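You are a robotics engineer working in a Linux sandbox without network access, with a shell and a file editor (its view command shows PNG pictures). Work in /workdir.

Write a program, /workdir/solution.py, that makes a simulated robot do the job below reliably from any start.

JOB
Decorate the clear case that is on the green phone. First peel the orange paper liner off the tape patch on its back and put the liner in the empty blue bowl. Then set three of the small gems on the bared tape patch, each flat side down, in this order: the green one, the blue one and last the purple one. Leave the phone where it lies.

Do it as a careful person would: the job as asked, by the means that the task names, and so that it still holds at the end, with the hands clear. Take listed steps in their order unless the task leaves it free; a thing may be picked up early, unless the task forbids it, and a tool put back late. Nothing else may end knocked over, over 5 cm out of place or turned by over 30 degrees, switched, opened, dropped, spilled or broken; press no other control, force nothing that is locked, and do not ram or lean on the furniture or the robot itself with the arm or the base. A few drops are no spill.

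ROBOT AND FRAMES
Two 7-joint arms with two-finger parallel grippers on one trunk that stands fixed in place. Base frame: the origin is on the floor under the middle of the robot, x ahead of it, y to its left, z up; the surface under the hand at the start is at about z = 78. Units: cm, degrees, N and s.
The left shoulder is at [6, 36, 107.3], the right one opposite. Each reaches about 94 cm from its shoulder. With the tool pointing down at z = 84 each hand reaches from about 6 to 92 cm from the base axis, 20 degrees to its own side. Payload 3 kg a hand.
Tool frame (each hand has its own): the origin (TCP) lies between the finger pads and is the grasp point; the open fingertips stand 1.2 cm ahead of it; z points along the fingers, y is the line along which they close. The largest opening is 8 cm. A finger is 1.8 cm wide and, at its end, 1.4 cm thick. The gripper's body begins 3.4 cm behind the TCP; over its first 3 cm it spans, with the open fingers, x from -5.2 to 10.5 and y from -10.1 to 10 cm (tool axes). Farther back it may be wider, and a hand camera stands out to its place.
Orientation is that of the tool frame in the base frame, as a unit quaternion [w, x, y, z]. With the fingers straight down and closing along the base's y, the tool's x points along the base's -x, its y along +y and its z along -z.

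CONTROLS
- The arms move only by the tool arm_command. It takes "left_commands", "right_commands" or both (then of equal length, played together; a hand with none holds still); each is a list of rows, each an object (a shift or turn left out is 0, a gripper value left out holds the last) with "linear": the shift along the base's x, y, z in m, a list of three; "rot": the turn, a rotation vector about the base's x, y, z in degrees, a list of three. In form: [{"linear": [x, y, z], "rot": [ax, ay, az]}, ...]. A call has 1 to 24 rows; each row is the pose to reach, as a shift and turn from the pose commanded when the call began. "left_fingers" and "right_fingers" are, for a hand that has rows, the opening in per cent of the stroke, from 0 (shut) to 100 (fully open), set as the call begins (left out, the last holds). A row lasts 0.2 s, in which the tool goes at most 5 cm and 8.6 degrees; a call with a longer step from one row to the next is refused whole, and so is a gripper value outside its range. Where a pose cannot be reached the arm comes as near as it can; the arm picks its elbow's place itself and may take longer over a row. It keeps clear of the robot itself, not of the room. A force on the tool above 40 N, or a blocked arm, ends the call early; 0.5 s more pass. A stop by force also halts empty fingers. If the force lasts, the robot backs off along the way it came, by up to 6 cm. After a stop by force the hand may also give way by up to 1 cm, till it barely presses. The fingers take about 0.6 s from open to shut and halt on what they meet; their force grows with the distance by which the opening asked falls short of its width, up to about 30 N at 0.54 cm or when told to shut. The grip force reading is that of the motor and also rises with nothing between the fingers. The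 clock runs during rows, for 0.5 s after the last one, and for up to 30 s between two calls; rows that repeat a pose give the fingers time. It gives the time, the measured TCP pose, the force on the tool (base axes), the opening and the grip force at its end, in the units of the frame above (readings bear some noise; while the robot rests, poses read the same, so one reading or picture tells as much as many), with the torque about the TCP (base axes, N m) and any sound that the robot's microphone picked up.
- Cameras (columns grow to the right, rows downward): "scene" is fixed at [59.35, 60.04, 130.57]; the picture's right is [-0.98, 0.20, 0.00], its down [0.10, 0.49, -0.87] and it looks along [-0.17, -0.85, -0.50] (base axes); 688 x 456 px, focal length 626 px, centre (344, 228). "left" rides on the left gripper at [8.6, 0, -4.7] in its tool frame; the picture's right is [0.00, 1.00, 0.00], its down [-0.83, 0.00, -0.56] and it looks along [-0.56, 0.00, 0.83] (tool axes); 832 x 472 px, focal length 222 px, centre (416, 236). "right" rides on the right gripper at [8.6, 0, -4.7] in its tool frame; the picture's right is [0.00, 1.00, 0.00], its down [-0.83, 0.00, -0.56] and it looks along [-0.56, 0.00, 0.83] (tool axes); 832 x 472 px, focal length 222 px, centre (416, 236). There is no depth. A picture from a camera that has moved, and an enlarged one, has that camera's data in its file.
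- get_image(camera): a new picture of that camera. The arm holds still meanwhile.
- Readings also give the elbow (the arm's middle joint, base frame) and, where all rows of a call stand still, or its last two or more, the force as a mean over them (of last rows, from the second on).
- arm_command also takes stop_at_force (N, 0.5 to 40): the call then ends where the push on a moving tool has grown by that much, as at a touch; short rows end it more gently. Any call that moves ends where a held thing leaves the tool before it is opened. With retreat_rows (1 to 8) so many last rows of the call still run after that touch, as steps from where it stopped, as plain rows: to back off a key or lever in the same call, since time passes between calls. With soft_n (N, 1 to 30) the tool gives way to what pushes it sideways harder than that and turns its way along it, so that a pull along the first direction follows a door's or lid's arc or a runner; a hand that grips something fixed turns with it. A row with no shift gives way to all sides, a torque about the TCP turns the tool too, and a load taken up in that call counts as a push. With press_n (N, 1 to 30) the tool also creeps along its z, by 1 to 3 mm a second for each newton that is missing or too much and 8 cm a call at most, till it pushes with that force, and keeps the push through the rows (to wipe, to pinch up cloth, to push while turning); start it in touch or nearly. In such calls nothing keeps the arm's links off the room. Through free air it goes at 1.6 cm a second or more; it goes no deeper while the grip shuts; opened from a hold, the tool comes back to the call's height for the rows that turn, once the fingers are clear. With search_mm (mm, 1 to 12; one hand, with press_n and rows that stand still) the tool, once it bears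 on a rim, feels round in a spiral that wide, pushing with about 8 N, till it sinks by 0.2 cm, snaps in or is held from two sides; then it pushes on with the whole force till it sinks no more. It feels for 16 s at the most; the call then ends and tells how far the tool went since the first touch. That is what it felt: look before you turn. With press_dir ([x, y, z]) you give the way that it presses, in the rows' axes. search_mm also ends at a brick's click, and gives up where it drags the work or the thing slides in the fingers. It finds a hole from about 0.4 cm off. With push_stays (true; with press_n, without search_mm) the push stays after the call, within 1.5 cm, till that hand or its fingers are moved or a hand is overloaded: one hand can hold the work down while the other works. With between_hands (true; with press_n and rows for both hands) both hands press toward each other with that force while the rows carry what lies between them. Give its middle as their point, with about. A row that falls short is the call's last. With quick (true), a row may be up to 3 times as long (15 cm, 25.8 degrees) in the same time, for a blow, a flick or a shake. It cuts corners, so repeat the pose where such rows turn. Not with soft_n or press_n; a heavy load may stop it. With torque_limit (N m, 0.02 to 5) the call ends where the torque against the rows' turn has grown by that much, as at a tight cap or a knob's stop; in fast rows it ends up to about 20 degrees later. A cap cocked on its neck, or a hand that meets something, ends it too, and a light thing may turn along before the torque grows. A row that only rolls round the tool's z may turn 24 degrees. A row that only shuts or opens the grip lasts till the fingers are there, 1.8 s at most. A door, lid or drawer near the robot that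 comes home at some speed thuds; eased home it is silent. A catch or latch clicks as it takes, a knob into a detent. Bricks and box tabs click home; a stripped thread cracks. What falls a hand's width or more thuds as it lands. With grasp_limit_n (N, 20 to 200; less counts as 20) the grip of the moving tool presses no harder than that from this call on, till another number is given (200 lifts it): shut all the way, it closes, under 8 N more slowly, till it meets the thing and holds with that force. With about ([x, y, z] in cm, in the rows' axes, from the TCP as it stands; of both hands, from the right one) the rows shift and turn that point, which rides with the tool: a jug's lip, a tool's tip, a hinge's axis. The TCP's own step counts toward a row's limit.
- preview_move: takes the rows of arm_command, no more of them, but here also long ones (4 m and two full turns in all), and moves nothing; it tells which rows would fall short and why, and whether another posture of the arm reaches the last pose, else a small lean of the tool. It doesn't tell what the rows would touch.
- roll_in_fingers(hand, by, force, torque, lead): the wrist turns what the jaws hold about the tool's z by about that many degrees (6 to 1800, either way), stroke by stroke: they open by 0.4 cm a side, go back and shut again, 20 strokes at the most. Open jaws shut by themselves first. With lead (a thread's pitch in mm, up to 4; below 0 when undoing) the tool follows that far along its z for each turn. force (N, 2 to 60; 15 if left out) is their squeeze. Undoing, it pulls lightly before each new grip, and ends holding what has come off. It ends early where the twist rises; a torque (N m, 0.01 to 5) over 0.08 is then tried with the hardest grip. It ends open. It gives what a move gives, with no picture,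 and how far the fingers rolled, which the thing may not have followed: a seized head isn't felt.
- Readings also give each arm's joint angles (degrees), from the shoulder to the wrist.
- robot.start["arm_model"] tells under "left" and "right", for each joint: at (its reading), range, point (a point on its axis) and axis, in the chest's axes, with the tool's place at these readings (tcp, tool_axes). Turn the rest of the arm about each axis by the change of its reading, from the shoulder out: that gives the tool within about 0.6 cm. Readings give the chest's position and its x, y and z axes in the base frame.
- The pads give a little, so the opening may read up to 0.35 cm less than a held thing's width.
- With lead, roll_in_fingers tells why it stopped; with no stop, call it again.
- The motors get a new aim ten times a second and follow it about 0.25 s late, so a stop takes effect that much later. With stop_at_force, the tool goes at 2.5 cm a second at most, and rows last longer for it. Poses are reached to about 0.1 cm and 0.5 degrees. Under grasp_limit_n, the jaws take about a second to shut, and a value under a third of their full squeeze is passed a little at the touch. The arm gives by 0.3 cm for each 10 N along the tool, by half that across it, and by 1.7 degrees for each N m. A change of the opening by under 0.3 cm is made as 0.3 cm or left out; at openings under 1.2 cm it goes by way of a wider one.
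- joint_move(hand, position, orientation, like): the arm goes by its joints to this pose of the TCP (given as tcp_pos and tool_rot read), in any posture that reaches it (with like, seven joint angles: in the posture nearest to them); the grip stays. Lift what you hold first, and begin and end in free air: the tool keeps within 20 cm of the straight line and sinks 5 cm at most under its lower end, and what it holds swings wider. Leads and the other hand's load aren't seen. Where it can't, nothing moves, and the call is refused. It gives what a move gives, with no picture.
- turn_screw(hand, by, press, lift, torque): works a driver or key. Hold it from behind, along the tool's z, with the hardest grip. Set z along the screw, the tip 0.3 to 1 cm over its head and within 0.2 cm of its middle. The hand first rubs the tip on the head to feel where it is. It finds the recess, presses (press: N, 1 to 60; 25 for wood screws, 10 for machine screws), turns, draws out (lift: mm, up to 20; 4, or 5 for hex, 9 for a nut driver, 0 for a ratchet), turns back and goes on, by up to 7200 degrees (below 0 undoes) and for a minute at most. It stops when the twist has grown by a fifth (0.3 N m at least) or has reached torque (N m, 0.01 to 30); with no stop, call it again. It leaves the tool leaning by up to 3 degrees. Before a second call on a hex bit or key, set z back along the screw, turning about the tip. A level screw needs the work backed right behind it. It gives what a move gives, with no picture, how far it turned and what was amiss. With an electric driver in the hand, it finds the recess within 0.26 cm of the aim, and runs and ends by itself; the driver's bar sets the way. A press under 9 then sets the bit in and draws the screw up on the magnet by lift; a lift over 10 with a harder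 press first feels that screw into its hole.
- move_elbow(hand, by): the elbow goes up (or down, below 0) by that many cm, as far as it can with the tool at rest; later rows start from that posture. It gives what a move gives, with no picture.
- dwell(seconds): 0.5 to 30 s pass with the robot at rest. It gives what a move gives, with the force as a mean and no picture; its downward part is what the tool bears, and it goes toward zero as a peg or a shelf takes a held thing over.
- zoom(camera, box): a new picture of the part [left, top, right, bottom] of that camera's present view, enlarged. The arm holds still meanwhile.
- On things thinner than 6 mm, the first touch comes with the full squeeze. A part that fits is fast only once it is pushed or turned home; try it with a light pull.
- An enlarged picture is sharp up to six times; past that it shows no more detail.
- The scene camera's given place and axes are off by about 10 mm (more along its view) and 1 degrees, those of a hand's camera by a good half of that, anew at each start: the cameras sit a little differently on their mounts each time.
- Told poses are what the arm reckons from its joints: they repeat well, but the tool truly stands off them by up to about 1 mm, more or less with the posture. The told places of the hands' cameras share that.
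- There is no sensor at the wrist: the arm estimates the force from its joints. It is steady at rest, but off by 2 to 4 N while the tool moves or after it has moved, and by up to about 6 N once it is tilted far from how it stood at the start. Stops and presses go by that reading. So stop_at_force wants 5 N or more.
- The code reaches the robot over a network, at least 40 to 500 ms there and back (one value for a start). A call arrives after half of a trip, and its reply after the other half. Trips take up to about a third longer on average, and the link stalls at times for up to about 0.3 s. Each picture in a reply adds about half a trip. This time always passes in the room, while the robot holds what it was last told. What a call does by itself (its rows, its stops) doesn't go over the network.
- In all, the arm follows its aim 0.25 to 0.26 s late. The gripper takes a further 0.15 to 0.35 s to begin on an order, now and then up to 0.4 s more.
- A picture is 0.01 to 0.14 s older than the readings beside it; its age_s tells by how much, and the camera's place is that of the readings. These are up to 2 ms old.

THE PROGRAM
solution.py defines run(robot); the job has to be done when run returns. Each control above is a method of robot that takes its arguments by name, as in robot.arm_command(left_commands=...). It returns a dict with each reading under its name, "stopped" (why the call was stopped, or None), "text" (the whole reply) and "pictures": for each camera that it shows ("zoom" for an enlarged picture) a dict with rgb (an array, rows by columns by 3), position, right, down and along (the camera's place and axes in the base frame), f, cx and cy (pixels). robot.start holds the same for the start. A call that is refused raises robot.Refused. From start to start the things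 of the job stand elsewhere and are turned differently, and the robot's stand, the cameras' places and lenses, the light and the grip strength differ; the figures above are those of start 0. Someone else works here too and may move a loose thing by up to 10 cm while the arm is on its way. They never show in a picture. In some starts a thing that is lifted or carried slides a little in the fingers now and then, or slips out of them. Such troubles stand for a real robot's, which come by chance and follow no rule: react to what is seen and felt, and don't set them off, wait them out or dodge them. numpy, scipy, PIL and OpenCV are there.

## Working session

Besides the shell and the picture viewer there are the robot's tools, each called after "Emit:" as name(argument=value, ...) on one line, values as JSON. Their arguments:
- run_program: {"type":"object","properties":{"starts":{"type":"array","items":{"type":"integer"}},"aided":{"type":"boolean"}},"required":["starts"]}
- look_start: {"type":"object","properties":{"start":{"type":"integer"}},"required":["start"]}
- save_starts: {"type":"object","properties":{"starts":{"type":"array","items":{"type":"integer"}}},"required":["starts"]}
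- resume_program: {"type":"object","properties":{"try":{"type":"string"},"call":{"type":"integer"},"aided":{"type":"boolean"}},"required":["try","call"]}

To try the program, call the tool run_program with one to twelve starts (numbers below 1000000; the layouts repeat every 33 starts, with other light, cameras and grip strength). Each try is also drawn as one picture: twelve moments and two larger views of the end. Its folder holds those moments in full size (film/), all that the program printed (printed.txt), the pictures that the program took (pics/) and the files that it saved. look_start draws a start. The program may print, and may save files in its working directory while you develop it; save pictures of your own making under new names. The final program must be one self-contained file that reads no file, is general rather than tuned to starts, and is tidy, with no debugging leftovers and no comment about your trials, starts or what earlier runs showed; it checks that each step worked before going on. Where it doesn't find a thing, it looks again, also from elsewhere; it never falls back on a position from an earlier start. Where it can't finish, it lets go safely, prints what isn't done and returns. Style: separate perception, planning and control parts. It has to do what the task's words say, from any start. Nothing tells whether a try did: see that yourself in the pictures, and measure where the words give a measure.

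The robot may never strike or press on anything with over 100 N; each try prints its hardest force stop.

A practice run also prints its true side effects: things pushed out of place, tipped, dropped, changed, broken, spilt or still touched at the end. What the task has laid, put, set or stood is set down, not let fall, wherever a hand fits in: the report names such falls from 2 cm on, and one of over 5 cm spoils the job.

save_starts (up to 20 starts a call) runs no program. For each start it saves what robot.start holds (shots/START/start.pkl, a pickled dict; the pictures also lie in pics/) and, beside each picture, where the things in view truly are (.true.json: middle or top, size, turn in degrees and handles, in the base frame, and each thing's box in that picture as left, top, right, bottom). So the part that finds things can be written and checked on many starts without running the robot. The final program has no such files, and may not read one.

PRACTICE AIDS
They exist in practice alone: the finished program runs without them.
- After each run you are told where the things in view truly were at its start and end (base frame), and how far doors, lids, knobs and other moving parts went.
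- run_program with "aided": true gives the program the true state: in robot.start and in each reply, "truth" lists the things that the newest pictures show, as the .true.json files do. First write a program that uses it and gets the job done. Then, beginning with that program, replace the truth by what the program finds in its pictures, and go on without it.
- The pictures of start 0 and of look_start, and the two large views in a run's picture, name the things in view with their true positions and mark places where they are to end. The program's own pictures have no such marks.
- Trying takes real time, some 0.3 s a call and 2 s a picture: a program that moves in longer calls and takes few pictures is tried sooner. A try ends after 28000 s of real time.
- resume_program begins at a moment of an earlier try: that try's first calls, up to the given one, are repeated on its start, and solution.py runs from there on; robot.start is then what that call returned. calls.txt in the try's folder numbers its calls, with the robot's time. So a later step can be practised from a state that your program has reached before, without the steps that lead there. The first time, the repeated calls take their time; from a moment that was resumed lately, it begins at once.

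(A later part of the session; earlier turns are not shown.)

Emit:
run_program(starts=[0,1,3,4], aided=true)

```text
start 0: the program ran to its end; ended at 293 s after 158 calls; force stops 0; side effects: none; picture: runs/026_start0/film.png
truly, at the start (base frame, cm): orange tape liner middle [68.6, -0.1, 79.0], its own corners [[63.1, 2.1, 79.0], [63.5, -3.0, 79.0], [74.0, -2.2, 79.0], [73.6, 2.9, 79.0]], 100% lying open; soaking bowl middle [41.3, -10.8, 81.0], turned 66.0 degrees; flat-back gem middle [61.7, -8.4, 78.2], turned 21.0 degrees; taped case back top [68.7, 0.0, 79.0], turned -86.0 degrees; flat-back gem middle [39.6, 1.8, 78.2], turned 6.0 degrees; flat-back gem middle [55.6, -4.5, 78.2], turned -76.0 degrees; water bead pouch middle [69.7, 11.4, 78.6]; clear phone case middle [69.9, 0.1, 78.5], turned -86.0 degrees; phone middle [69.9, 0.1, 78.5], turned -86.0 degrees; denim phone case middle [72.0, -33.5, 78.9], turned -89.0 degrees; spoon middle [60.5, 36.0, 78.9], turned -82.0 degrees; yellow backdrop board middle [71.5, -38.5, 78.2], turned -91.0 degrees; denim pocket middle [67.2, -46.1, 78.6], its own corners [[63.0, -42.6, 78.5], [62.3, -48.6, 78.5], [67.2, -49.8, 78.8], [68.1, -42.6, 78.7]], 77% lying open; bead bowl middle [74.0, 36.0, 80.8], turned -90.0 degrees; brass jeans button middle [77.0, -46.5, 78.6], turned -90.0 degrees; rubber hand roller middle [90.1, -2.1, 78.8], turned -86.0 degrees
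truly, at the end (base frame, cm): orange tape liner middle [41.5, -9.7, 80.8], its own corners [[41.1, -4.8, 83.2], [37.8, -6.8, 82.6], [41.4, -14.9, 79.3], [45.8, -12.4, 80.1]], 81% lying open; soaking bowl middle [41.3, -10.8, 81.0], turned 66.0 degrees; flat-back gem middle [65.3, 0.2, 79.3], turned -1.0 degrees; taped case back top [68.7, 0.8, 79.0], turned -90.0 degrees; flat-back gem middle [68.2, 0.9, 79.3], turned 46.0 degrees; flat-back gem middle [71.0, 0.1, 79.3], turned -145.0 degrees; spoon middle [60.5, 36.0, 78.9], turned -82.0 degrees; denim pocket middle [67.2, -46.1, 78.6], its own corners [[63.0, -42.6, 78.5], [62.3, -48.6, 78.5], [67.2, -49.8, 78.8], [68.1, -42.6, 78.7]], 77% lying open; loaded glue stick middle [69.8, -66.4, 90.7], slid to 0.0 (shut 0.0, open 4.6); glue gun plug middle [60.0, -79.2, 93.4], turned 180.0 degrees; yellow backdrop board middle [71.5, -38.5, 78.2], turned -91.0 degrees; glue gun switch middle [75.6, -65.4, 89.0], slid to -0.0 (shut 0.0, open 0.8); glue gun middle [73.2, -65.8, 84.2], turned 10.0 degrees; denim phone case middle [72.0, -33.5, 78.9], turned -89.0 degrees; bead bowl middle [74.0, 36.0, 80.8], turned -90.0 degrees; glue gun cord middle [62.2, -75.5, 80.7]
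truly, parts that move: loaded glue stick slides from 0 (shut) to 46 (open) mm: 0 at the start, 0 to 0 on the way, 0 at the end; glue gun switch slides from 0 (shut) to 8 (open) mm: -0 at the start, -0 to -0 on the way, -0 at the end; rubber roll turns from 0 (shut) to 360 (open) degrees: 0 at the start, 0 to 0 on the way, 0 at the end; phone power key slides from 0 (shut) to 0 (open) mm: -0 at the start, -0 to -0 on the way, -0 at the end; glue gun trigger slides from 0 (shut) to 11 (open) mm: -0 at the start, -0 to -0 on the way, -0 at the end; kitchen scale tare button slides from 0 (shut) to 2 (open) mm: -0 at the start, -0 to -0 on the way, -0 at the end
The liner is in the bowl and the three gems are on the tape.

start 1: the program ran to its end; ended at 377 s after 193 calls; force stops 0; side effects: none; picture: runs/026_start1/film.png
truly, at the start (base frame, cm): orange tape liner middle [63.6, 9.9, 79.0], its own corners [[58.2, 12.1, 79.0], [58.5, 7.0, 79.0], [69.0, 7.8, 79.0], [68.6, 12.9, 79.0]], 100% lying open; soaking bowl middle [37.6, -10.4, 81.0], turned -60.0 degrees; flat-back gem middle [73.8, -0.1, 78.2], turned -170.0 degrees; taped case back top [63.7, 10.0, 79.0], turned -86.0 degrees; flat-back gem middle [36.6, 27.0, 78.2], turned -145.0 degrees; flat-back gem middle [30.3, 18.0, 78.2], turned -92.0 degrees; denim phone case middle [67.0, -23.5, 78.9], turned -89.0 degrees; yellow backdrop board middle [66.5, -28.5, 78.2], turned -91.0 degrees; denim pocket middle [62.2, -36.2, 78.6], its own corners [[58.0, -32.6, 78.5], [57.3, -38.6, 78.5], [62.2, -39.8, 78.8], [63.1, -32.6, 78.7]], 77% lying open; spoon middle [55.5, 46.0, 78.9], turned -82.0 degrees; brass jeans button middle [72.0, -36.5, 78.6], turned -90.0 degrees;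 water bead pouch middle [64.7, 21.4, 78.6]; white phone case middle [87.5, -28.5, 78.5], turned -3.0 degrees; flat-back gem middle [88.5, -12.3, 78.6], turned -90.0 degrees; flat-back gem middle [87.1, -8.2, 78.6], turned -39.0 degrees; bead bowl middle [69.0, 46.0, 80.8], turned -90.0 degrees
truly, at the end (base frame, cm): orange tape liner middle [37.3, -9.0, 80.9], its own corners [[36.7, -4.7, 82.7], [34.2, -5.5, 83.4], [36.1, -14.2, 79.6], [40.9, -12.7, 78.7]], 77% lying open; soaking bowl middle [37.6, -10.4, 81.0], turned -60.0 degrees; flat-back gem middle [60.7, 10.8, 79.3], turned -148.0 degrees; taped case back top [64.1, 11.6, 79.0], turned -94.0 degrees; flat-back gem middle [63.6, 11.8, 79.3], turned 143.0 degrees; flat-back gem middle [66.5, 11.4, 79.3], turned -137.0 degrees; glue gun plug middle [55.0, -69.2, 93.4], turned 180.0 degrees; loaded glue stick middle [64.8, -56.4, 90.7], slid to 0.0 (shut 0.0, open 4.6); spoon middle [55.5, 46.0, 78.9], turned -82.0 degrees; glue gun middle [68.2, -55.8, 84.2], turned 10.0 degrees; glue gun cord middle [57.2, -65.5, 80.7]; denim pocket middle [62.2, -36.2, 78.6], its own corners [[58.0, -32.6, 78.5], [57.3, -38.6, 78.5], [62.2, -39.8, 78.8], [63.1, -32.6, 78.7]], 77% lying open; glue gun trigger middle [69.2, -55.7, 82.7], slid to -0.0 (shut 0.0, open 1.1); bead bowl middle [69.0, 46.0, 80.8], turned -90.0 degrees; silicone mat middle [70.0, -55.5, 78.1], turned -80.0 degrees; yellow backdrop board middle [66.5, -28.5, 78.2], turned -91.0 degrees
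truly, parts that move: loaded glue stick slides from 0 (shut) to 46 (open) mm: 0 at the start, 0 to 0 on the way, 0 at the end; glue gun switch slides from 0 (shut) to 8 (open) mm: -0 at the start, -0 to -0 on the way, -0 at the end; glue gun trigger slides from 0 (shut) to 11 (open) mm: -0 at the start, -0 to -0 on the way, -0 at the end; rubber roll turns from 0 (shut) to 360 (open) degrees: 0 at the start, 0 to 0 on the way, 0 at the end; phone power key slides from 0 (shut) to 0 (open) mm: -0 at the start, -0 to -0 on the way, -0 at the end; power key cover slides from 0 (shut) to 1 (open) mm: -0 at the start, -0 to -0 on the way, -0 at the end; phone volume up key slides from 0 (shut) to 0 (open) mm: -0 at the start, -0 to -0 on the way, -0 at the end; volume up key cover slides from 0 (shut) to 1 (open) mm: -0 at the start, -0 to -0 on the way, -0 at the end
Trying again: the purple gem is not on the tape.
The liner is in the bowl and the three gems are on the tape.

start 3: the program ran to its end; ended at 375 s after 187 calls; force stops 1, the hardest at 40 N; side effects: none; picture: runs/026_start3/film.png
truly, at the start (base frame, cm): orange tape liner middle [63.6, 9.9, 79.0], its own corners [[58.1, 12.1, 79.0], [58.5, 7.0, 79.0], [69.0, 7.8, 79.0], [68.6, 12.9, 79.0]], 100% lying open; soaking bowl middle [40.5, -4.5, 81.0], turned -34.0 degrees; flat-back gem middle [63.5, 0.2, 78.2], turned -146.0 degrees; taped case back top [63.7, 10.0, 79.0], turned -86.0 degrees; flat-back gem middle [26.8, 23.1, 78.2], turned 15.0 degrees; flat-back gem middle [52.3, 12.9, 78.2], turned -2.0 degrees; spoon middle [55.5, 46.0, 78.9], turned -82.0 degrees; denim phone case middle [67.0, -23.5, 78.9], turned -89.0 degrees; water bead pouch middle [64.7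, 21.4, 78.6]; yellow backdrop board middle [66.5, -28.5, 78.2], turned -91.0 degrees; denim pocket middle [62.2, -36.1, 78.6], its own corners [[58.0, -32.6, 78.5], [57.3, -38.6, 78.5], [62.2, -39.8, 78.8], [63.1, -32.6, 78.7]], 77% lying open; bead bowl middle [69.0, 46.0, 80.8], turned -90.0 degrees; clear phone case middle [64.9, 10.1, 78.5], turned -86.0 degrees; phone middle [64.9, 10.1, 78.5], turned -86.0 degrees; brass jeans button middle [72.0, -36.5, 78.6], turned -90.0 degrees; flat-back gem middle [87.1, -8.1, 78.6], turned -39.0 degrees
truly, at the end (base frame, cm): orange tape liner middle [40.0, -4.6, 80.0], its own corners [[37.8, -0.5, 81.1], [36.6, -1.5, 81.1], [41.0, -9.8, 80.9], [45.1, -6.8, 80.4]], 70% lying open; soaking bowl middle [40.5, -4.5, 81.0], turned -34.0 degrees; flat-back gem middle [61.2, 10.0, 79.3], turned -69.0 degrees; taped case back top [64.4, 10.4, 79.0], turned -88.0 degrees; flat-back gem middle [64.1, 10.3, 79.3], turned 15.0 degrees; flat-back gem middle [66.9, 10.6, 79.3], turned 38.0 degrees; glue gun plug middle [55.0, -69.2, 93.4], turned 180.0 degrees; loaded glue stick middle [64.8, -56.4, 90.7], slid to 0.0 (shut 0.0, open 4.6); spoon middle [55.5, 46.0, 78.9], turned -82.0 degrees; glue gun switch middle [70.6, -55.4, 89.0], slid to -0.0 (shut 0.0, open 0.8); glue gun middle [68.2, -55.8, 84.2], turned 10.0 degrees; glue gun cord middle [57.2, -65.5, 80.7]; denim pocket middle [62.2, -36.1, 78.6], its own corners [[58.0, -32.6, 78.5], [57.3, -38.6, 78.5], [62.2, -39.8, 78.8], [63.1, -32.6, 78.7]], 77% lying open; glue gun trigger middle [69.2, -55.6, 82.7], slid to -0.0 (shut 0.0, open 1.1); bead bowl middle [69.0, 46.0, 80.8], turned -90.0 degrees; silicone mat middle [70.0, -55.5, 78.1], turned -80.0 degrees
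truly, parts that move: loaded glue stick slides from 0 (shut) to 46 (open) mm: 0 at the start, 0 to 0 on the way, 0 at the end; glue gun switch slides from 0 (shut) to 8 (open) mm: -0 at the start, -0 to -0 on the way, -0 at the end; glue gun trigger slides from 0 (shut) to 11 (open) mm: -0 at the start, -0 to -0 on the way, -0 at the end; rubber roll turns from 0 (shut) to 360 (open) degrees: 0 at the start, 0 to 0 on the way, 0 at the end; phone power key slides from 0 (shut) to 0 (open) mm: -0 at the start, -0 to -0 on the way, -0 at the end; phone volume down key slides from 0 (shut) to 0 (open) mm: -0 at the start, -0 to -0 on the way, -0 at the end; kitchen scale tare button slides from 0 (shut) to 2 (open) mm: -0 at the start, -0 to -0 on the way, -0 at the end
Trying again: the fingers did not catch the liner.
The liner is in the bowl and the three gems are on the tape.

start 4: the program ran to its end; ended at 289 s after 165 calls; force stops 0; side effects: none; picture: runs/026_start4/film.png
truly, at the start (base frame, cm): orange tape liner middle [63.6, -0.1, 79.0], its own corners [[58.1, 2.1, 79.0], [58.5, -3.0, 79.0], [69.0, -2.2, 79.0], [68.6, 2.9, 79.0]], 100% lying open; soaking bowl middle [32.6, -28.6, 81.0], turned 129.0 degrees; flat-back gem middle [69.8, -16.1, 78.2], turned -142.0 degrees; taped case back top [63.7, 0.0, 79.0], turned -86.0 degrees; flat-back gem middle [51.7, 18.1, 78.2], turned -60.0 degrees; flat-back gem middle [51.1, 1.6, 78.2], turned 74.0 degrees; water bead pouch middle [64.7, 11.4, 78.6]; denim phone case middle [67.0, -33.5, 78.9], turned -89.0 degrees; clear phone case middle [64.9, 0.1, 78.5], turned -86.0 degrees; phone middle [64.9, 0.1, 78.5], turned -86.0 degrees; spoon middle [55.5, 36.0, 78.9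], turned -82.0 degrees; yellow backdrop board middle [66.5, -38.5, 78.2], turned -91.0 degrees; denim pocket middle [62.2, -46.1, 78.6], its own corners [[58.0, -42.6, 78.5], [57.3, -48.6, 78.5], [62.2, -49.8, 78.8], [63.1, -42.6, 78.7]], 77% lying open; bead bowl middle [69.0, 36.0, 80.8], turned -90.0 degrees; brass jeans button middle [72.0, -46.5, 78.6], turned -90.0 degrees; rubber hand roller middle [85.1, -2.1, 78.8], turned -86.0 degrees
truly, at the end (base frame, cm): orange tape liner middle [33.2, -29.1, 80.6], its own corners [[32.1, -25.5, 79.5], [31.4, -24.8, 79.2], [31.3, -34.0, 81.7], [36.3, -33.1, 82.6]], 71% lying open; soaking bowl middle [32.6, -28.6, 81.0], turned 129.0 degrees; flat-back gem middle [60.9, 0.3, 79.3], turned -159.0 degrees; taped case back top [63.8, 1.0, 79.0], turned -90.0 degrees; flat-back gem middle [63.7, 1.2, 79.3], turned -38.0 degrees; flat-back gem middle [66.7, 0.9, 79.3], turned 109.0 degrees; loaded glue stick middle [64.8, -66.4, 90.7], slid to 0.0 (shut 0.0, open 4.6); denim pocket middle [62.2, -46.1, 78.6], its own corners [[58.0, -42.6, 78.5], [57.3, -48.6, 78.5], [62.2, -49.8, 78.8], [63.1, -42.6, 78.7]], 77% lying open; spoon middle [55.5, 36.0, 78.9], turned -82.0 degrees; glue gun plug middle [55.0, -79.2, 93.4], turned 180.0 degrees; glue gun switch middle [70.6, -65.4, 89.0], slid to -0.0 (shut 0.0, open 0.8); yellow backdrop board middle [66.5, -38.5, 78.2], turned -91.0 degrees; glue gun middle [68.2, -65.8, 84.2], turned 10.0 degrees; bead bowl middle [69.0, 36.0, 80.8], turned -90.0 degrees; denim phone case middle [67.0, -33.5, 78.9], turned -89.0 degrees; glue gun trigger middle [69.2, -65.6, 82.7], slid to -0.0 (shut 0.0, open 1.1)
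truly, parts that move: loaded glue stick slides from 0 (shut) to 46 (open) mm: 0 at the start, 0 to 0 on the way, 0 at the end; glue gun switch slides from 0 (shut) to 8 (open) mm: -0 at the start, -0 to -0 on the way, -0 at the end; rubber roll turns from 0 (shut) to 360 (open) degrees: 0 at the start, 0 to 0 on the way, 0 at the end; phone power key slides from 0 (shut) to 0 (open) mm: -0 at the start, -0 to -0 on the way, -0 at the end; power key cover slides from 0 (shut) to 1 (open) mm: -0 at the start, -0 to -0 on the way, -0 at the end; glue gun trigger slides from 0 (shut) to 11 (open) mm: -0 at the start, -0 to -0 on the way, -0 at the end; kitchen scale tare button slides from 0 (shut) to 2 (open) mm: -0 at the start, -0 to -0 on the way, -0 at the end; phone volume down key slides from 0 (shut) to 0 (open) mm: -0 at the start, -0 to -0 on the way, -0 at the end
The liner is in the bowl and the three gems are on the tape.
```

```bash
cd /workdir && cp -r src tmp/src_v1; cat runs/026_start0/log.txt | cut -c1-220
```

```text
> calibrate ['left', 0]
  2.4 r n8   -> 43.99,-48.01,101.97 y30 l0.2 gap 8.02 gf 0.0 F [0.3, -0.7, 0.3]  
  4.3 l n4 op8.00  -> 59.89,14.35,103.55 y0 l0.0 gap 8.02 gf 0.2 F [-0.2, 1.3, 0.6]  
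> view_phone ['left']
  6.6 l n8   -> 69.15,-0.02,91.95 y-30 l-0.2 gap 8.02 gf 0.1 F [1.3, -0.5, 1.5]  
PHONE [69.9, 0.1, 78.5] -86.0 seen [70.25 -0.41] 4.8 15.0 7.5 off 0.0
  9.5 l n9   -> 67.83,-0.61,93.06 y-86 l0.2 gap 8.02 gf 0.1 F [1.6, 0.2, 1.8]  
  11.2 l n3   -> 67.71,-0.71,85.04 y-86 l0.2 gap 8.02 gf 0.0 F [0.0, -0.2, 1.1]  
  13.8 l n8   -> 67.77,-0.51,84.90 y-30 l-0.2 gap 8.02 gf 0.0 F [0.4, -0.3, 0.6]  
  16.6 l n8   -> 67.73,-0.64,85.06 y24 l-0.1 gap 8.02 gf 0.0 F [-0.2, -0.6, 0.3]  
  18.1 l n2   -> 67.79,-0.65,92.95 y24 l-0.1 gap 8.02 gf 0.1 F [1.0, 0.4, -0.1]  
MOUNT 5 [ 0.05 -0.19 -0.8  -0.63 -0.4  -0.3 ] 0.18
> view_phone ['left']
  21.1 l n10   -> 68.73,-0.49,92.08 y-30 l0.2 gap 8.02 gf 0.1 F [0.5, -0.9, 1.8]  
PHONE [69.9, 0.1, 78.5] -86.0 seen [69.79  0.1 ] 4.8 15.3 7.6 off 0.0
> calibrate ['right', 0]
  25.6 l n16   -> 43.98,47.98,101.93 y-30 l0.1 gap 8.02 gf 0.1 F [-0.5, -2.4, -0.2]  
  27.1 r n4 op8.00  -> 43.98,-48.00,102.00 y30 l0.2 gap 8.02 gf 0.0 F [1.3, -1.2, 0.0]  
> view_phone ['right']
  31.0 r n16   -> 68.25,-0.02,91.96 y30 l-0.1 gap 8.02 gf 0.2 F [0.4, -0.9, -0.8]  
PHONE [69.9, 0.1, 78.5] -86.0 seen [69.95  0.63] 3.8 15.5 7.7 off -1.26
  33.8 r n8   -> 67.52,0.46,93.06 y-24 l-0.2 gap 8.02 gf 0.1 F [-0.9, -1.8, 0.2]  
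  35.5 r n3   -> 67.41,0.48,84.96 y-24 l0.2 gap 8.02 gf 0.0 F [-0.1, -3.0, 2.2]  
  38.1 r n8   -> 67.52,0.35,85.01 y31 l-0.2 gap 8.02 gf 0.0 F [0.7, -0.4, 1.0]  
  40.9 r n8   -> 67.47,0.57,84.99 y85 l0.3 gap 8.02 gf 0.3 F [0.2, -1.8, 0.4]  
  42.6 r n3   -> 67.43,0.45,92.98 y86 l-0.2 gap 8.02 gf 0.1 F [1.3, -1.1, -1.7]  
MOUNT 5 [-0.47 -0.46  0.13  0.24 -0.01 -0.12] 0.1
> view_phone ['right']
  45.6 r n10   -> 68.46,0.55,92.07 y30 l-0.1 gap 8.02 gf 0.1 F [0.3, -2.1, -0.2]  
PHONE [69.9, 0.1, 78.5] -86.0 seen [69.79 -0.  ] 3.8 15.2 7.6 off -1.26
> remove_liner [0]
> search ['bowl', <function Job.locate.<locals>.<lambda> at 0x7f5011393c40>]
  50.1 r n16   -> 43.99,-48.00,101.94 y30 l0.0 gap 8.02 gf 0.0 F [-0.4, 0.0, 1.0]  
  53.2 l n12 op8.00  -> 32.98,12.95,103.08 y-0 l-0.2 gap 8.02 gf 0.1 F [1.5, -1.1, 1.6]  
> view_phone ['left']
  56.9 l n12   -> 67.93,0.37,91.93 y-30 l0.2 gap 8.02 gf 0.0 F [1.4, -1.1, -0.1]  
PHONE [69.9, 0.1, 78.5] -86.0 seen [69.82  0.09] 4.9 15.3 7.6 off -1.28
> peel_liner ['left', 0]
  59.2 l n4 op6.10  -> 67.92,0.37,91.94 y-30 l0.2 gap 6.12 gf 0.1 F [1.4, -1.1, -0.2]  
  61.0 l n5   -> 64.81,-0.34,85.52 y5 l0.1 gap 6.12 gf 0.1 F [0.6, -0.6, 1.3]  
  62.5 l n2   -> 64.78,-0.34,81.03 y5 l0.0 gap 6.12 gf 0.1 F [-0.1, 0.3, 1.5]  
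> grip_liner ['left', Pose(x=64.7822633571879, y=-0.34087090398569686, z=85.5, yaw=4.793019771575928, lean=0.0), 79.0]
  63.8 l n3  {'stop_at_force': 8} -> 64.76,-0.35,79.85 y5 l0.0 gap 6.12 gf 0.0 F [1.6, -1.2, 1.5]  
  69.3 l n24  {'stop_at_force': 5} -> 64.82,-0.37,79.01 y5 l0.0 gap 6.08 gf 0.0 F [1.9, -1.3, 1.1] eft hand): the force on the tool changed by as much as was asked; the  
  70.9 l n4  {'press_n': 4} -> 64.82,-0.38,79.01 y5 l0.0 gap 6.12 gf 0.0 F [1.0, -0.7, 3.4]  
  72.3 l n4 op5.78 {'press_n': 4} -> 64.84,-0.39,79.01 y5 l0.0 gap 5.81 gf 0.5 F [1.1, -0.9, 3.5]  
  73.8 l n4 op5.46 {'press_n': 4} -> 64.83,-0.39,79.00 y5 l0.0 gap 5.43 gf 0.1 F [0.9, -0.6, 3.8]  
  75.3 l n4 op5.14 {'press_n': 4} -> 64.83,-0.38,79.01 y5 l0.0 gap 5.05 gf 2.8 F [1.8, -1.2, 1.8] ft hand): the held thing left the tool; the commanded pose is now the  
  76.6 l n4 op4.82 {'press_n': 4} -> 64.84,-0.37,79.01 y5 l0.0 gap 4.75 gf 2.9 F [1.8, -1.0, 1.9] ft hand): the held thing left the tool; the commanded pose is now the  
  78.0 l n4 op4.50 {'press_n': 4} -> 64.84,-0.35,79.01 y5 l0.0 gap 4.41 gf 2.0 F [1.5, -0.3, 1.8] ft hand): the held thing left the tool; the commanded pose is now the  
  79.9 l n4 op4.18 {'press_n': 4} -> 64.85,-0.33,79.00 y5 l0.0 gap 4.1 gf 2.7 F [0.3, 0.1, 5.1]  
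  81.2 l n4 op3.86 {'press_n': 4} -> 64.86,-0.32,79.01 y5 l0.0 gap 3.8 gf 3.0 F [1.6, -0.9, 1.5] ft hand): the held thing left the tool; the commanded pose is now the  
  82.5 l n4 op3.54 {'press_n': 4} -> 64.87,-0.32,79.01 y5 l0.0 gap 3.38 gf 2.9 F [1.4, -0.9, 1.8] ft hand): the held thing left the tool; the commanded pose is now the  
  84.5 l n4   -> 64.77,-0.31,79.34 y5 l0.0 gap 3.65 gf 0.3 F [0.5, -1.5, -0.2]  
  85.8 l n3   -> 65.61,-0.29,79.27 y4 l0.0 gap 3.65 gf 0.5 F [-1.3, -0.4, 0.4]  
  87.9 l n5 op0.00  -> 65.63,-0.29,79.29 y4 l-0.0 gap 0.15 gf 30.0 F [0.4, -1.0, 1.4]  
  93.4 l n24   -> 70.32,0.06,86.06 y5 l-0.0 gap 0.15 gf 30.0 F [1.5, -1.7, 0.4]  
  97.9 l n19   -> 73.52,0.41,92.26 y5 l-0.0 gap 0.15 gf 29.4 F [-0.9, -1.0, 1.1]  
> lay_liner_in_bowl ['left']
> view_bowl ['left', -52.8478795662554]
  101.0 l n12   -> 42.47,-12.03,94.91 y-53 l0.0 gap 0.15 gf 29.9 F [1.7, 0.1, 0.6]  
BOWL [41.3, -10.8, 81.0] seen [ 41.18 -10.71]
LINER [44.6, -13.4, 93.0] [[43.7, -8.3, 93.9], [41.1, -10.7, 94.8], [44.1, -18.4, 90.8], [48.5, -15.8, 90.2]]
  102.7 l n2   -> 39.71,-8.78,88.93 y-53 l0.1 gap 0.15 gf 30.8 F [-0.1, -1.0, 1.3]  
  107.0 l n18  {'stop_at_force': 6} -> 39.66,-8.70,80.40 y-53 l-0.0 gap 0.15 gf 30.2 F [-0.5, -0.7, 1.3]  
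  108.8 l n4 op1.60  -> 39.66,-8.70,80.41 y-53 l-0.3 gap 1.63 gf 0.0 F [-0.6, -0.9, 0.8]  
  110.7 l n4 op3.20  -> 39.66,-8.71,80.42 y-53 l-0.3 gap 3.23 gf 0.1 F [-0.6, -1.2, 0.8]  
  113.2 l n9   -> 39.65,-8.68,88.84 y-53 l0.2 gap 3.23 gf 0.0 F [0.2, -0.6, 0.0]  
  114.5 l n3   -> 39.65,-8.68,88.95 y-53 l0.5 gap 3.23 gf 0.0 F [-0.6, -0.2, 0.3]  
> view_bowl ['left', -53.01812833374532]
  115.8 l n3   -> 42.40,-12.28,94.89 y-53 l-0.3 gap 3.23 gf 0.1 F [1.5, -0.7, 0.9]  
BOWL [41.3, -10.8, 81.0] seen [ 41.25 -10.69]
LINER [41.5, -9.7, 80.8] [[41.1, -4.8, 83.2], [37.8, -6.8, 82.6], [41.4, -14.9, 79.3], [45.8, -12.4, 80.1]]
> set_gem ['green', 0]
  120.5 l n18   -> 43.92,48.01,101.98 y-30 l-0.1 gap 3.23 gf 0.2 F [0.0, -1.0, 0.6]  
  124.2 r n14 op2.70  -> 61.71,-8.37,91.01 y26 l0.1 gap 2.7 gf 0.1 F [0.7, -2.4, 0.6]  
> sight_gem ['right', 'green', 6]
GEM green [61.69 -8.38] err fwd/side -0.01 0.02 tilt 0
  126.1 r n3   -> 61.73,-8.42,84.56 y27 l-0.2 gap 2.7 gf 0.0 F [0.1, -1.7, 1.1]  
> sight_gem ['right', 'green', 1.0]
GEM green [61.68 -8.39] err fwd/side -0.01 0.02 tilt 0
> take_gem ['right', Pose(x=61.67739653173478, y=-8.385610486803062, z=78.0, yaw=26.377939871059354, lean=0.0), 0]
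  127.6 r n2   -> 61.58,-8.33,79.94 y26 l0.1 gap 2.7 gf 0.0 F [-0.6, 0.1, 0.4]  
  128.9 r n3  {'stop_at_force': 8} -> 61.72,-8.45,78.88 y26 l0.1 gap 2.7 gf 0.2 F [1.0, 0.4, 0.3]  
  134.3 r n24  {'stop_at_force': 5} -> 61.72,-8.38,77.98 y26 l-0.3 gap 2.7 gf 0.1 F [-0.4, -0.4, -0.2] ight hand): the force on the tool changed by as much as was asked; the 
  135.8 r n4  {'press_n': 4} -> 61.74,-8.38,77.97 y26 l-0.2 gap 2.7 gf 0.0 F [-2.1, -1.1, 3.9]  
  137.4 r n4 op2.35  -> 61.76,-8.42,77.98 y26 l0.1 gap 2.39 gf 0.0 F [-1.0, -1.2, 3.7]  
  139.1 r n4 op2.00  -> 61.72,-8.42,77.97 y27 l0.1 gap 2.01 gf 0.7 F [0.2, -0.5, 3.1]  
  140.6 r n4 op1.65  -> 61.76,-8.47,77.98 y26 l-0.2 gap 1.63 gf 0.9 F [-1.4, -1.5, 3.7]  
  142.9 r n4 op2.05  -> 61.74,-8.47,77.98 y26 l-0.2 gap 2.01 gf 0.0 F [-0.1, 0.2, -1.0]  
  144.2 r n3   -> 61.68,-8.31,78.46 y26 l-0.2 gap 2.01 gf 0.0 F [1.2, 0.1, -1.9]  
  145.7 r n4 op2.07  -> 61.68,-8.32,78.44 y26 l-0.2 gap 2.01 gf 0.2 F [1.2, 0.2, -2.0]  
  147.4 r n4 op1.42  -> 61.68,-8.32,78.44 y26 l-0.2 gap 1.41 gf 0.0 F [1.0, 0.1, -1.9]  
  149.0 r n4 op1.55  -> 61.68,-8.32,78.44 y26 l-0.2 gap 1.41 gf 0.1 F [1.2, 0.1, -1.9]  
  149.9 r n1   -> 61.63,-8.44,78.43 y26 l0.2 gap 1.41 gf 0.0 F [1.1, -0.2, -1.3]  
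  154.2 r n18   -> 61.74,-8.33,77.98 y26 l0.5 gap 1.48 gf 2.3 F [0.7, -1.9, 4.7]  
  155.3 r n2   -> 61.74,-8.33,77.98 y26 l0.5 gap 1.48 gf 2.1 F [1.0, -2.2, 4.9]  
  157.8 r n9   -> 61.62,-8.43,80.09 y26 l-0.2 gap 1.48 gf 2.3 F [0.5, -1.6, -0.6]  
> carry_gem ['right']
  159.5 r n5   -> 65.28,0.36,80.41 y0 l-0.5 gap 1.48 gf 2.7 F [1.1, -2.2, 0.1]  
  160.6 r n2  {'stop_at_force': 8} -> 65.40,0.30,79.93 y0 l0.2 gap 1.48 gf 2.0 F [1.3, -1.1, 0.3]  
  166.0 r n24  {'stop_at_force': 5} -> 65.35,0.35,79.00 y0 l0.2 gap 1.48 gf 2.5 F [1.6, -1.7, 0.5] ight hand): the force on the tool changed by as much as was asked; the 
  167.5 r n4  {'press_n': 4} -> 65.35,0.35,79.00 y0 l0.2 gap 1.48 gf 1.8 F [-0.1, -2.5, 3.9]  
  169.6 r n4 op2.05  -> 65.34,0.34,79.00 y0 l0.2 gap 2.09 gf 0.0 F [1.6, -1.4, -0.1]  
  172.6 r n11   -> 65.29,0.31,79.73 y0 l0.2 gap 2.09 gf 0.0 F [0.9, -1.8, -0.8]  
> gem_is_set ['right', 'green']
> view_phone ['right']
  175.0 r n9   -> 68.05,0.29,92.08 y30 l-0.2 gap 2.09 gf 0.0 F [1.0, -1.7, 1.1]  
PHONE [69.9, 0.9, 78.5] -90.0 seen [69.77  0.84] -1.0 15.3 7.6 off -1.28
SET True {'green': [65.4, 0.3]} [([65.3, 0.3, 79.3], 0)]
> set_gem ['blue', 0]
  178.2 r n10 op2.70  -> 39.39,1.69,90.96 y48 l0.1 gap 2.7 gf 0.0 F [0.8, -2.9, -0.2]  
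> sight_gem ['right', 'blue', 6]
GEM blue [39.56  1.81] err fwd/side -0.02 0.04 tilt 0
  182.6 r n15   -> 39.61,1.86,84.51 y-42 l-0.0 gap 2.7 gf 0.1 F [1.0, -1.9, 0.7]  
> sight_gem ['right', 'blue', 1.0]
GEM blue [39.57  1.85] err fwd/side -0.05 0.02 tilt 0
> take_gem ['right', Pose(x=39.5709771524818, y=1.84769609159748, z=78.0, yaw=-41.59379971842266, lean=0.0), 0]
  184.1 r n2   -> 39.63,1.90,80.02 y-41 l-0.1 gap 2.7 gf 0.1 F [0.5, -0.6, 1.7]  
  185.4 r n3  {'stop_at_force': 8} -> 39.51,1.85,78.92 y-41 l-0.1 gap 2.7 gf 0.0 F [1.4, -0.9, 2.3]  
  190.9 r n24  {'stop_at_force': 5} -> 39.55,1.75,77.99 y-41 l-0.1 gap 2.7 gf 0.1 F [2.0, 0.4, 2.1] ight hand): the force on the tool changed by as much as was asked; the 
  192.4 r n4  {'press_n': 4} -> 39.58,1.77,77.98 y-41 l-0.1 gap 2.7 gf 0.0 F [2.1, 0.6, 4.5]  
  193.9 r n4 op2.35  -> 39.58,1.78,77.98 y-41 l0.0 gap 2.39 gf 0.3 F [1.7, 0.2, 4.8]  
  195.4 r n4 op2.00  -> 39.54,1.77,77.98 y-41 l0.0 gap 2.01 gf 0.1 F [3.4, -1.2, 5.0]  
  196.9 r n4 op1.65  -> 39.53,1.76,77.98 y-41 l0.0 gap 1.6 gf 0.5 F [1.9, -0.5, 5.1]  
  198.6 r n4 op2.05  -> 39.52,1.77,77.98 y-41 l0.0 gap 2.01 gf 0.0 F [1.7, -0.5, 5.2]  
  199.8 r n3   -> 39.63,1.82,78.57 y-41 l0.0 gap 2.01 gf 0.1 F [0.6, 0.4, -0.1]  
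  201.3 r n4 op2.07  -> 39.64,1.84,78.59 y-41 l0.0 gap 2.01 gf 0.0 F [0.5, 0.5, -0.4]  
  203.1 r n4 op1.42  -> 39.64,1.86,78.66 y-42 l0.0 gap 1.41 gf 0.0 F [0.1, -0.1, -0.1]  
  204.5 r n4 op1.55  -> 39.64,1.86,78.67 y-42 l0.0 gap 1.41 gf 0.1 F [0.2, -0.1, 0.1]  
  205.8 r n3   -> 39.55,1.90,78.36 y-41 l0.0 gap 1.41 gf 0.1 F [0.8, -0.2, 0.9]  
  209.7 r n16   -> 39.56,1.86,78.01 y-41 l0.0 gap 1.48 gf 2.5 F [0.5, 0.1, 6.9]  
  210.8 r n2   -> 39.57,1.86,78.00 y-41 l0.0 gap 1.48 gf 2.1 F [0.5, 0.0, 6.8]  
  213.4 r n9   -> 39.53,1.80,80.12 y-41 l0.2 gap 1.48 gf 2.4 F [0.4, 1.6, -0.9]  
> carry_gem ['right']
  217.1 r n15   -> 68.17,1.05,80.34 y-2 l-0.3 gap 1.48 gf 2.5 F [-1.0, -0.2, 0.2]  
  218.0 r n1  {'stop_at_force': 8} -> 68.18,1.02,79.93 y-2 l0.3 gap 1.48 gf 2.5 F [-0.5, -0.8, 1.0]  
  223.5 r n24  {'stop_at_force': 5} -> 68.17,1.02,79.03 y-2 l0.2 gap 1.48 gf 2.1 F [1.0, 0.5, 2.1] ight hand): the force on the tool changed by as much as was asked; the 
  225.0 r n4  {'press_n': 4} -> 68.17,1.03,79.03 y-2 l0.2 gap 1.48 gf 2.1 F [1.3, 0.8, 4.0]  
  226.8 r n4 op2.05  -> 68.16,1.03,79.01 y-2 l0.2 gap 2.09 gf 0.1 F [1.3, 0.5, 4.4]  
  229.8 r n11   -> 68.08,1.01,79.86 y-2 l-0.2 gap 2.09 gf 0.0 F [1.3, 0.2, 0.0]  
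> gem_is_set ['right', 'blue']
> view_phone ['right']
  232.2 r n9   -> 66.82,1.07,92.04 y31 l-0.1 gap 2.09 gf 0.1 F [1.5, 0.1, 0.3]  
PHONE [69.9, 0.9, 78.5] -90.0 seen [69.72  0.83] -1.0 15.2 7.6 off -1.28
SET True {'green': [65.3, 0.3], 'blue': [68.2, 1.0]} [([65.3, 0.3, 79.3], 0), ([68.2, 1.0, 79.3], 0)]
> set_gem ['purple', 0]
  234.6 r n6 op2.70  -> 55.65,-4.42,91.00 y32 l0.1 gap 2.7 gf 0.0 F [1.5, -1.2, 0.5]  
> sight_gem ['right', 'purple', 6]
GEM purple [55.58 -4.48] err fwd/side -0.01 0.02 tilt 0
  237.4 r n7   -> 55.61,-4.46,84.47 y62 l-0.1 gap 2.7 gf 0.0 F [-0.6, -1.4, 0.8]  
> sight_gem ['right', 'purple', 1.0]
GEM purple [55.58 -4.49] err fwd/side -0.0 0.02 tilt 0
> take_gem ['right', Pose(x=55.58088102834625, y=-4.492260965266861, z=78.0, yaw=62.44150149014468, lean=0.0), 0]
  239.0 r n2   -> 55.59,-4.49,80.05 y62 l-0.1 gap 2.7 gf 0.0 F [0.5, -0.9, 2.5]  
  240.3 r n3  {'stop_at_force': 8} -> 55.58,-4.49,78.86 y62 l0.1 gap 2.7 gf 0.1 F [-0.2, -0.1, 1.5]  
  245.0 r n24  {'stop_at_force': 5} -> 55.58,-4.49,78.00 y62 l0.4 gap 2.7 gf 0.0 F [-0.1, -0.1, 2.7] ight hand): the force on the tool changed by as much as was asked; the 
  246.6 r n4  {'press_n': 4} -> 55.58,-4.49,78.00 y62 l0.4 gap 2.7 gf 0.0 F [-0.4, -0.4, 2.8]  
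  248.1 r n4 op2.35  -> 55.59,-4.51,77.99 y63 l0.4 gap 2.39 gf 0.1 F [0.1, -1.2, 5.0]  
  249.6 r n4 op2.00  -> 55.59,-4.51,77.99 y63 l0.3 gap 1.98 gf 0.1 F [0.1, -0.3, 2.4]  
  251.1 r n4 op1.65  -> 55.59,-4.51,77.99 y63 l0.4 gap 1.67 gf 0.0 F [-0.2, -0.3, 2.5]  
  252.6 r n4 op2.05  -> 55.59,-4.51,77.99 y63 l0.4 gap 2.09 gf 0.0 F [-0.1, -0.4, 2.7]  
  253.9 r n3   -> 55.54,-4.50,78.65 y62 l-0.1 gap 2.09 gf 0.1 F [0.0, 0.3, 0.6]  
  255.4 r n4 op2.07  -> 55.55,-4.50,78.65 y62 l-0.1 gap 2.09 gf 0.0 F [-0.1, 0.2, 0.5]  
  257.3 r n4 op1.42  -> 55.55,-4.50,78.65 y62 l-0.1 gap 1.41 gf 0.0 F [0.2, 0.3, 0.6]  
  258.8 r n4 op1.55  -> 55.55,-4.50,78.65 y62 l-0.1 gap 1.41 gf 0.1 F [0.1, 0.1, 0.6]  
  260.1 r n3   -> 55.58,-4.43,78.44 y62 l-0.1 gap 1.41 gf 0.1 F [0.1, 0.1, 1.3]  
  264.4 r n18   -> 55.64,-4.48,77.99 y63 l-0.1 gap 1.44 gf 2.4 F [-1.1, -0.6, 7.2]  
  265.5 r n2   -> 55.64,-4.47,77.98 y63 l-0.1 gap 1.48 gf 1.9 F [-0.9, -0.6, 7.1]  
  268.0 r n9   -> 55.54,-4.55,80.11 y62 l-0.1 gap 1.48 gf 2.5 F [1.0, -0.9, 0.8]  
> carry_gem ['right']
  270.7 r n9   -> 71.03,0.23,80.46 y-1 l0.0 gap 1.48 gf 2.7 F [0.0, 0.2, 0.2]  
  271.8 r n2  {'stop_at_force': 8} -> 70.97,0.21,79.81 y-0 l0.0 gap 1.48 gf 2.4 F [-0.9, -1.6, 1.0]  
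  277.5 r n24  {'stop_at_force': 5} -> 71.00,0.20,79.01 y-0 l0.0 gap 1.48 gf 2.2 F [-1.7, -1.4, 0.6] ight hand): the force on the tool changed by as much as was asked; the 
  279.0 r n4  {'press_n': 4} -> 71.02,0.21,79.01 y-0 l0.1 gap 1.48 gf 2.5 F [-2.8, -1.9, 4.1]  
  280.9 r n4 op2.05  -> 70.98,0.24,79.01 y-0 l0.1 gap 2.05 gf 0.1 F [-1.8, -0.1, 3.4]  
  283.8 r n11   -> 70.98,0.15,79.77 y-1 l0.0 gap 2.05 gf 0.0 F [-1.4, -0.3, -2.1]  
> gem_is_set ['right', 'purple']
> view_phone ['right']
  286.4 r n9   -> 67.93,0.17,92.00 y31 l0.3 gap 2.05 gf 0.1 F [-0.3, -1.2, -0.2]  
PHONE [69.9, 0.8, 78.5] -90.0 seen [69.76  0.74] -0.9 15.2 7.7 off -1.28
SET True {'green': [65.3, 0.3], 'blue': [68.2, 1.0], 'purple': [70.9, 0.1]} [([65.3, 0.2, 79.3], 0), ([68.2, 0.9, 79.3], 0), ([71.0, 0.1, 79.3], 0)]
  288.0 l n2   -> 44.06,47.91,101.94 y-30 l-0.1 gap 3.23 gf 0.1 F [1.8, 0.0, 0.1]  
  292.5 r n15   -> 44.02,-47.88,101.96 y30 l-0.2 gap 2.05 gf 0.1 F [1.1, -2.0, 0.6]  
```

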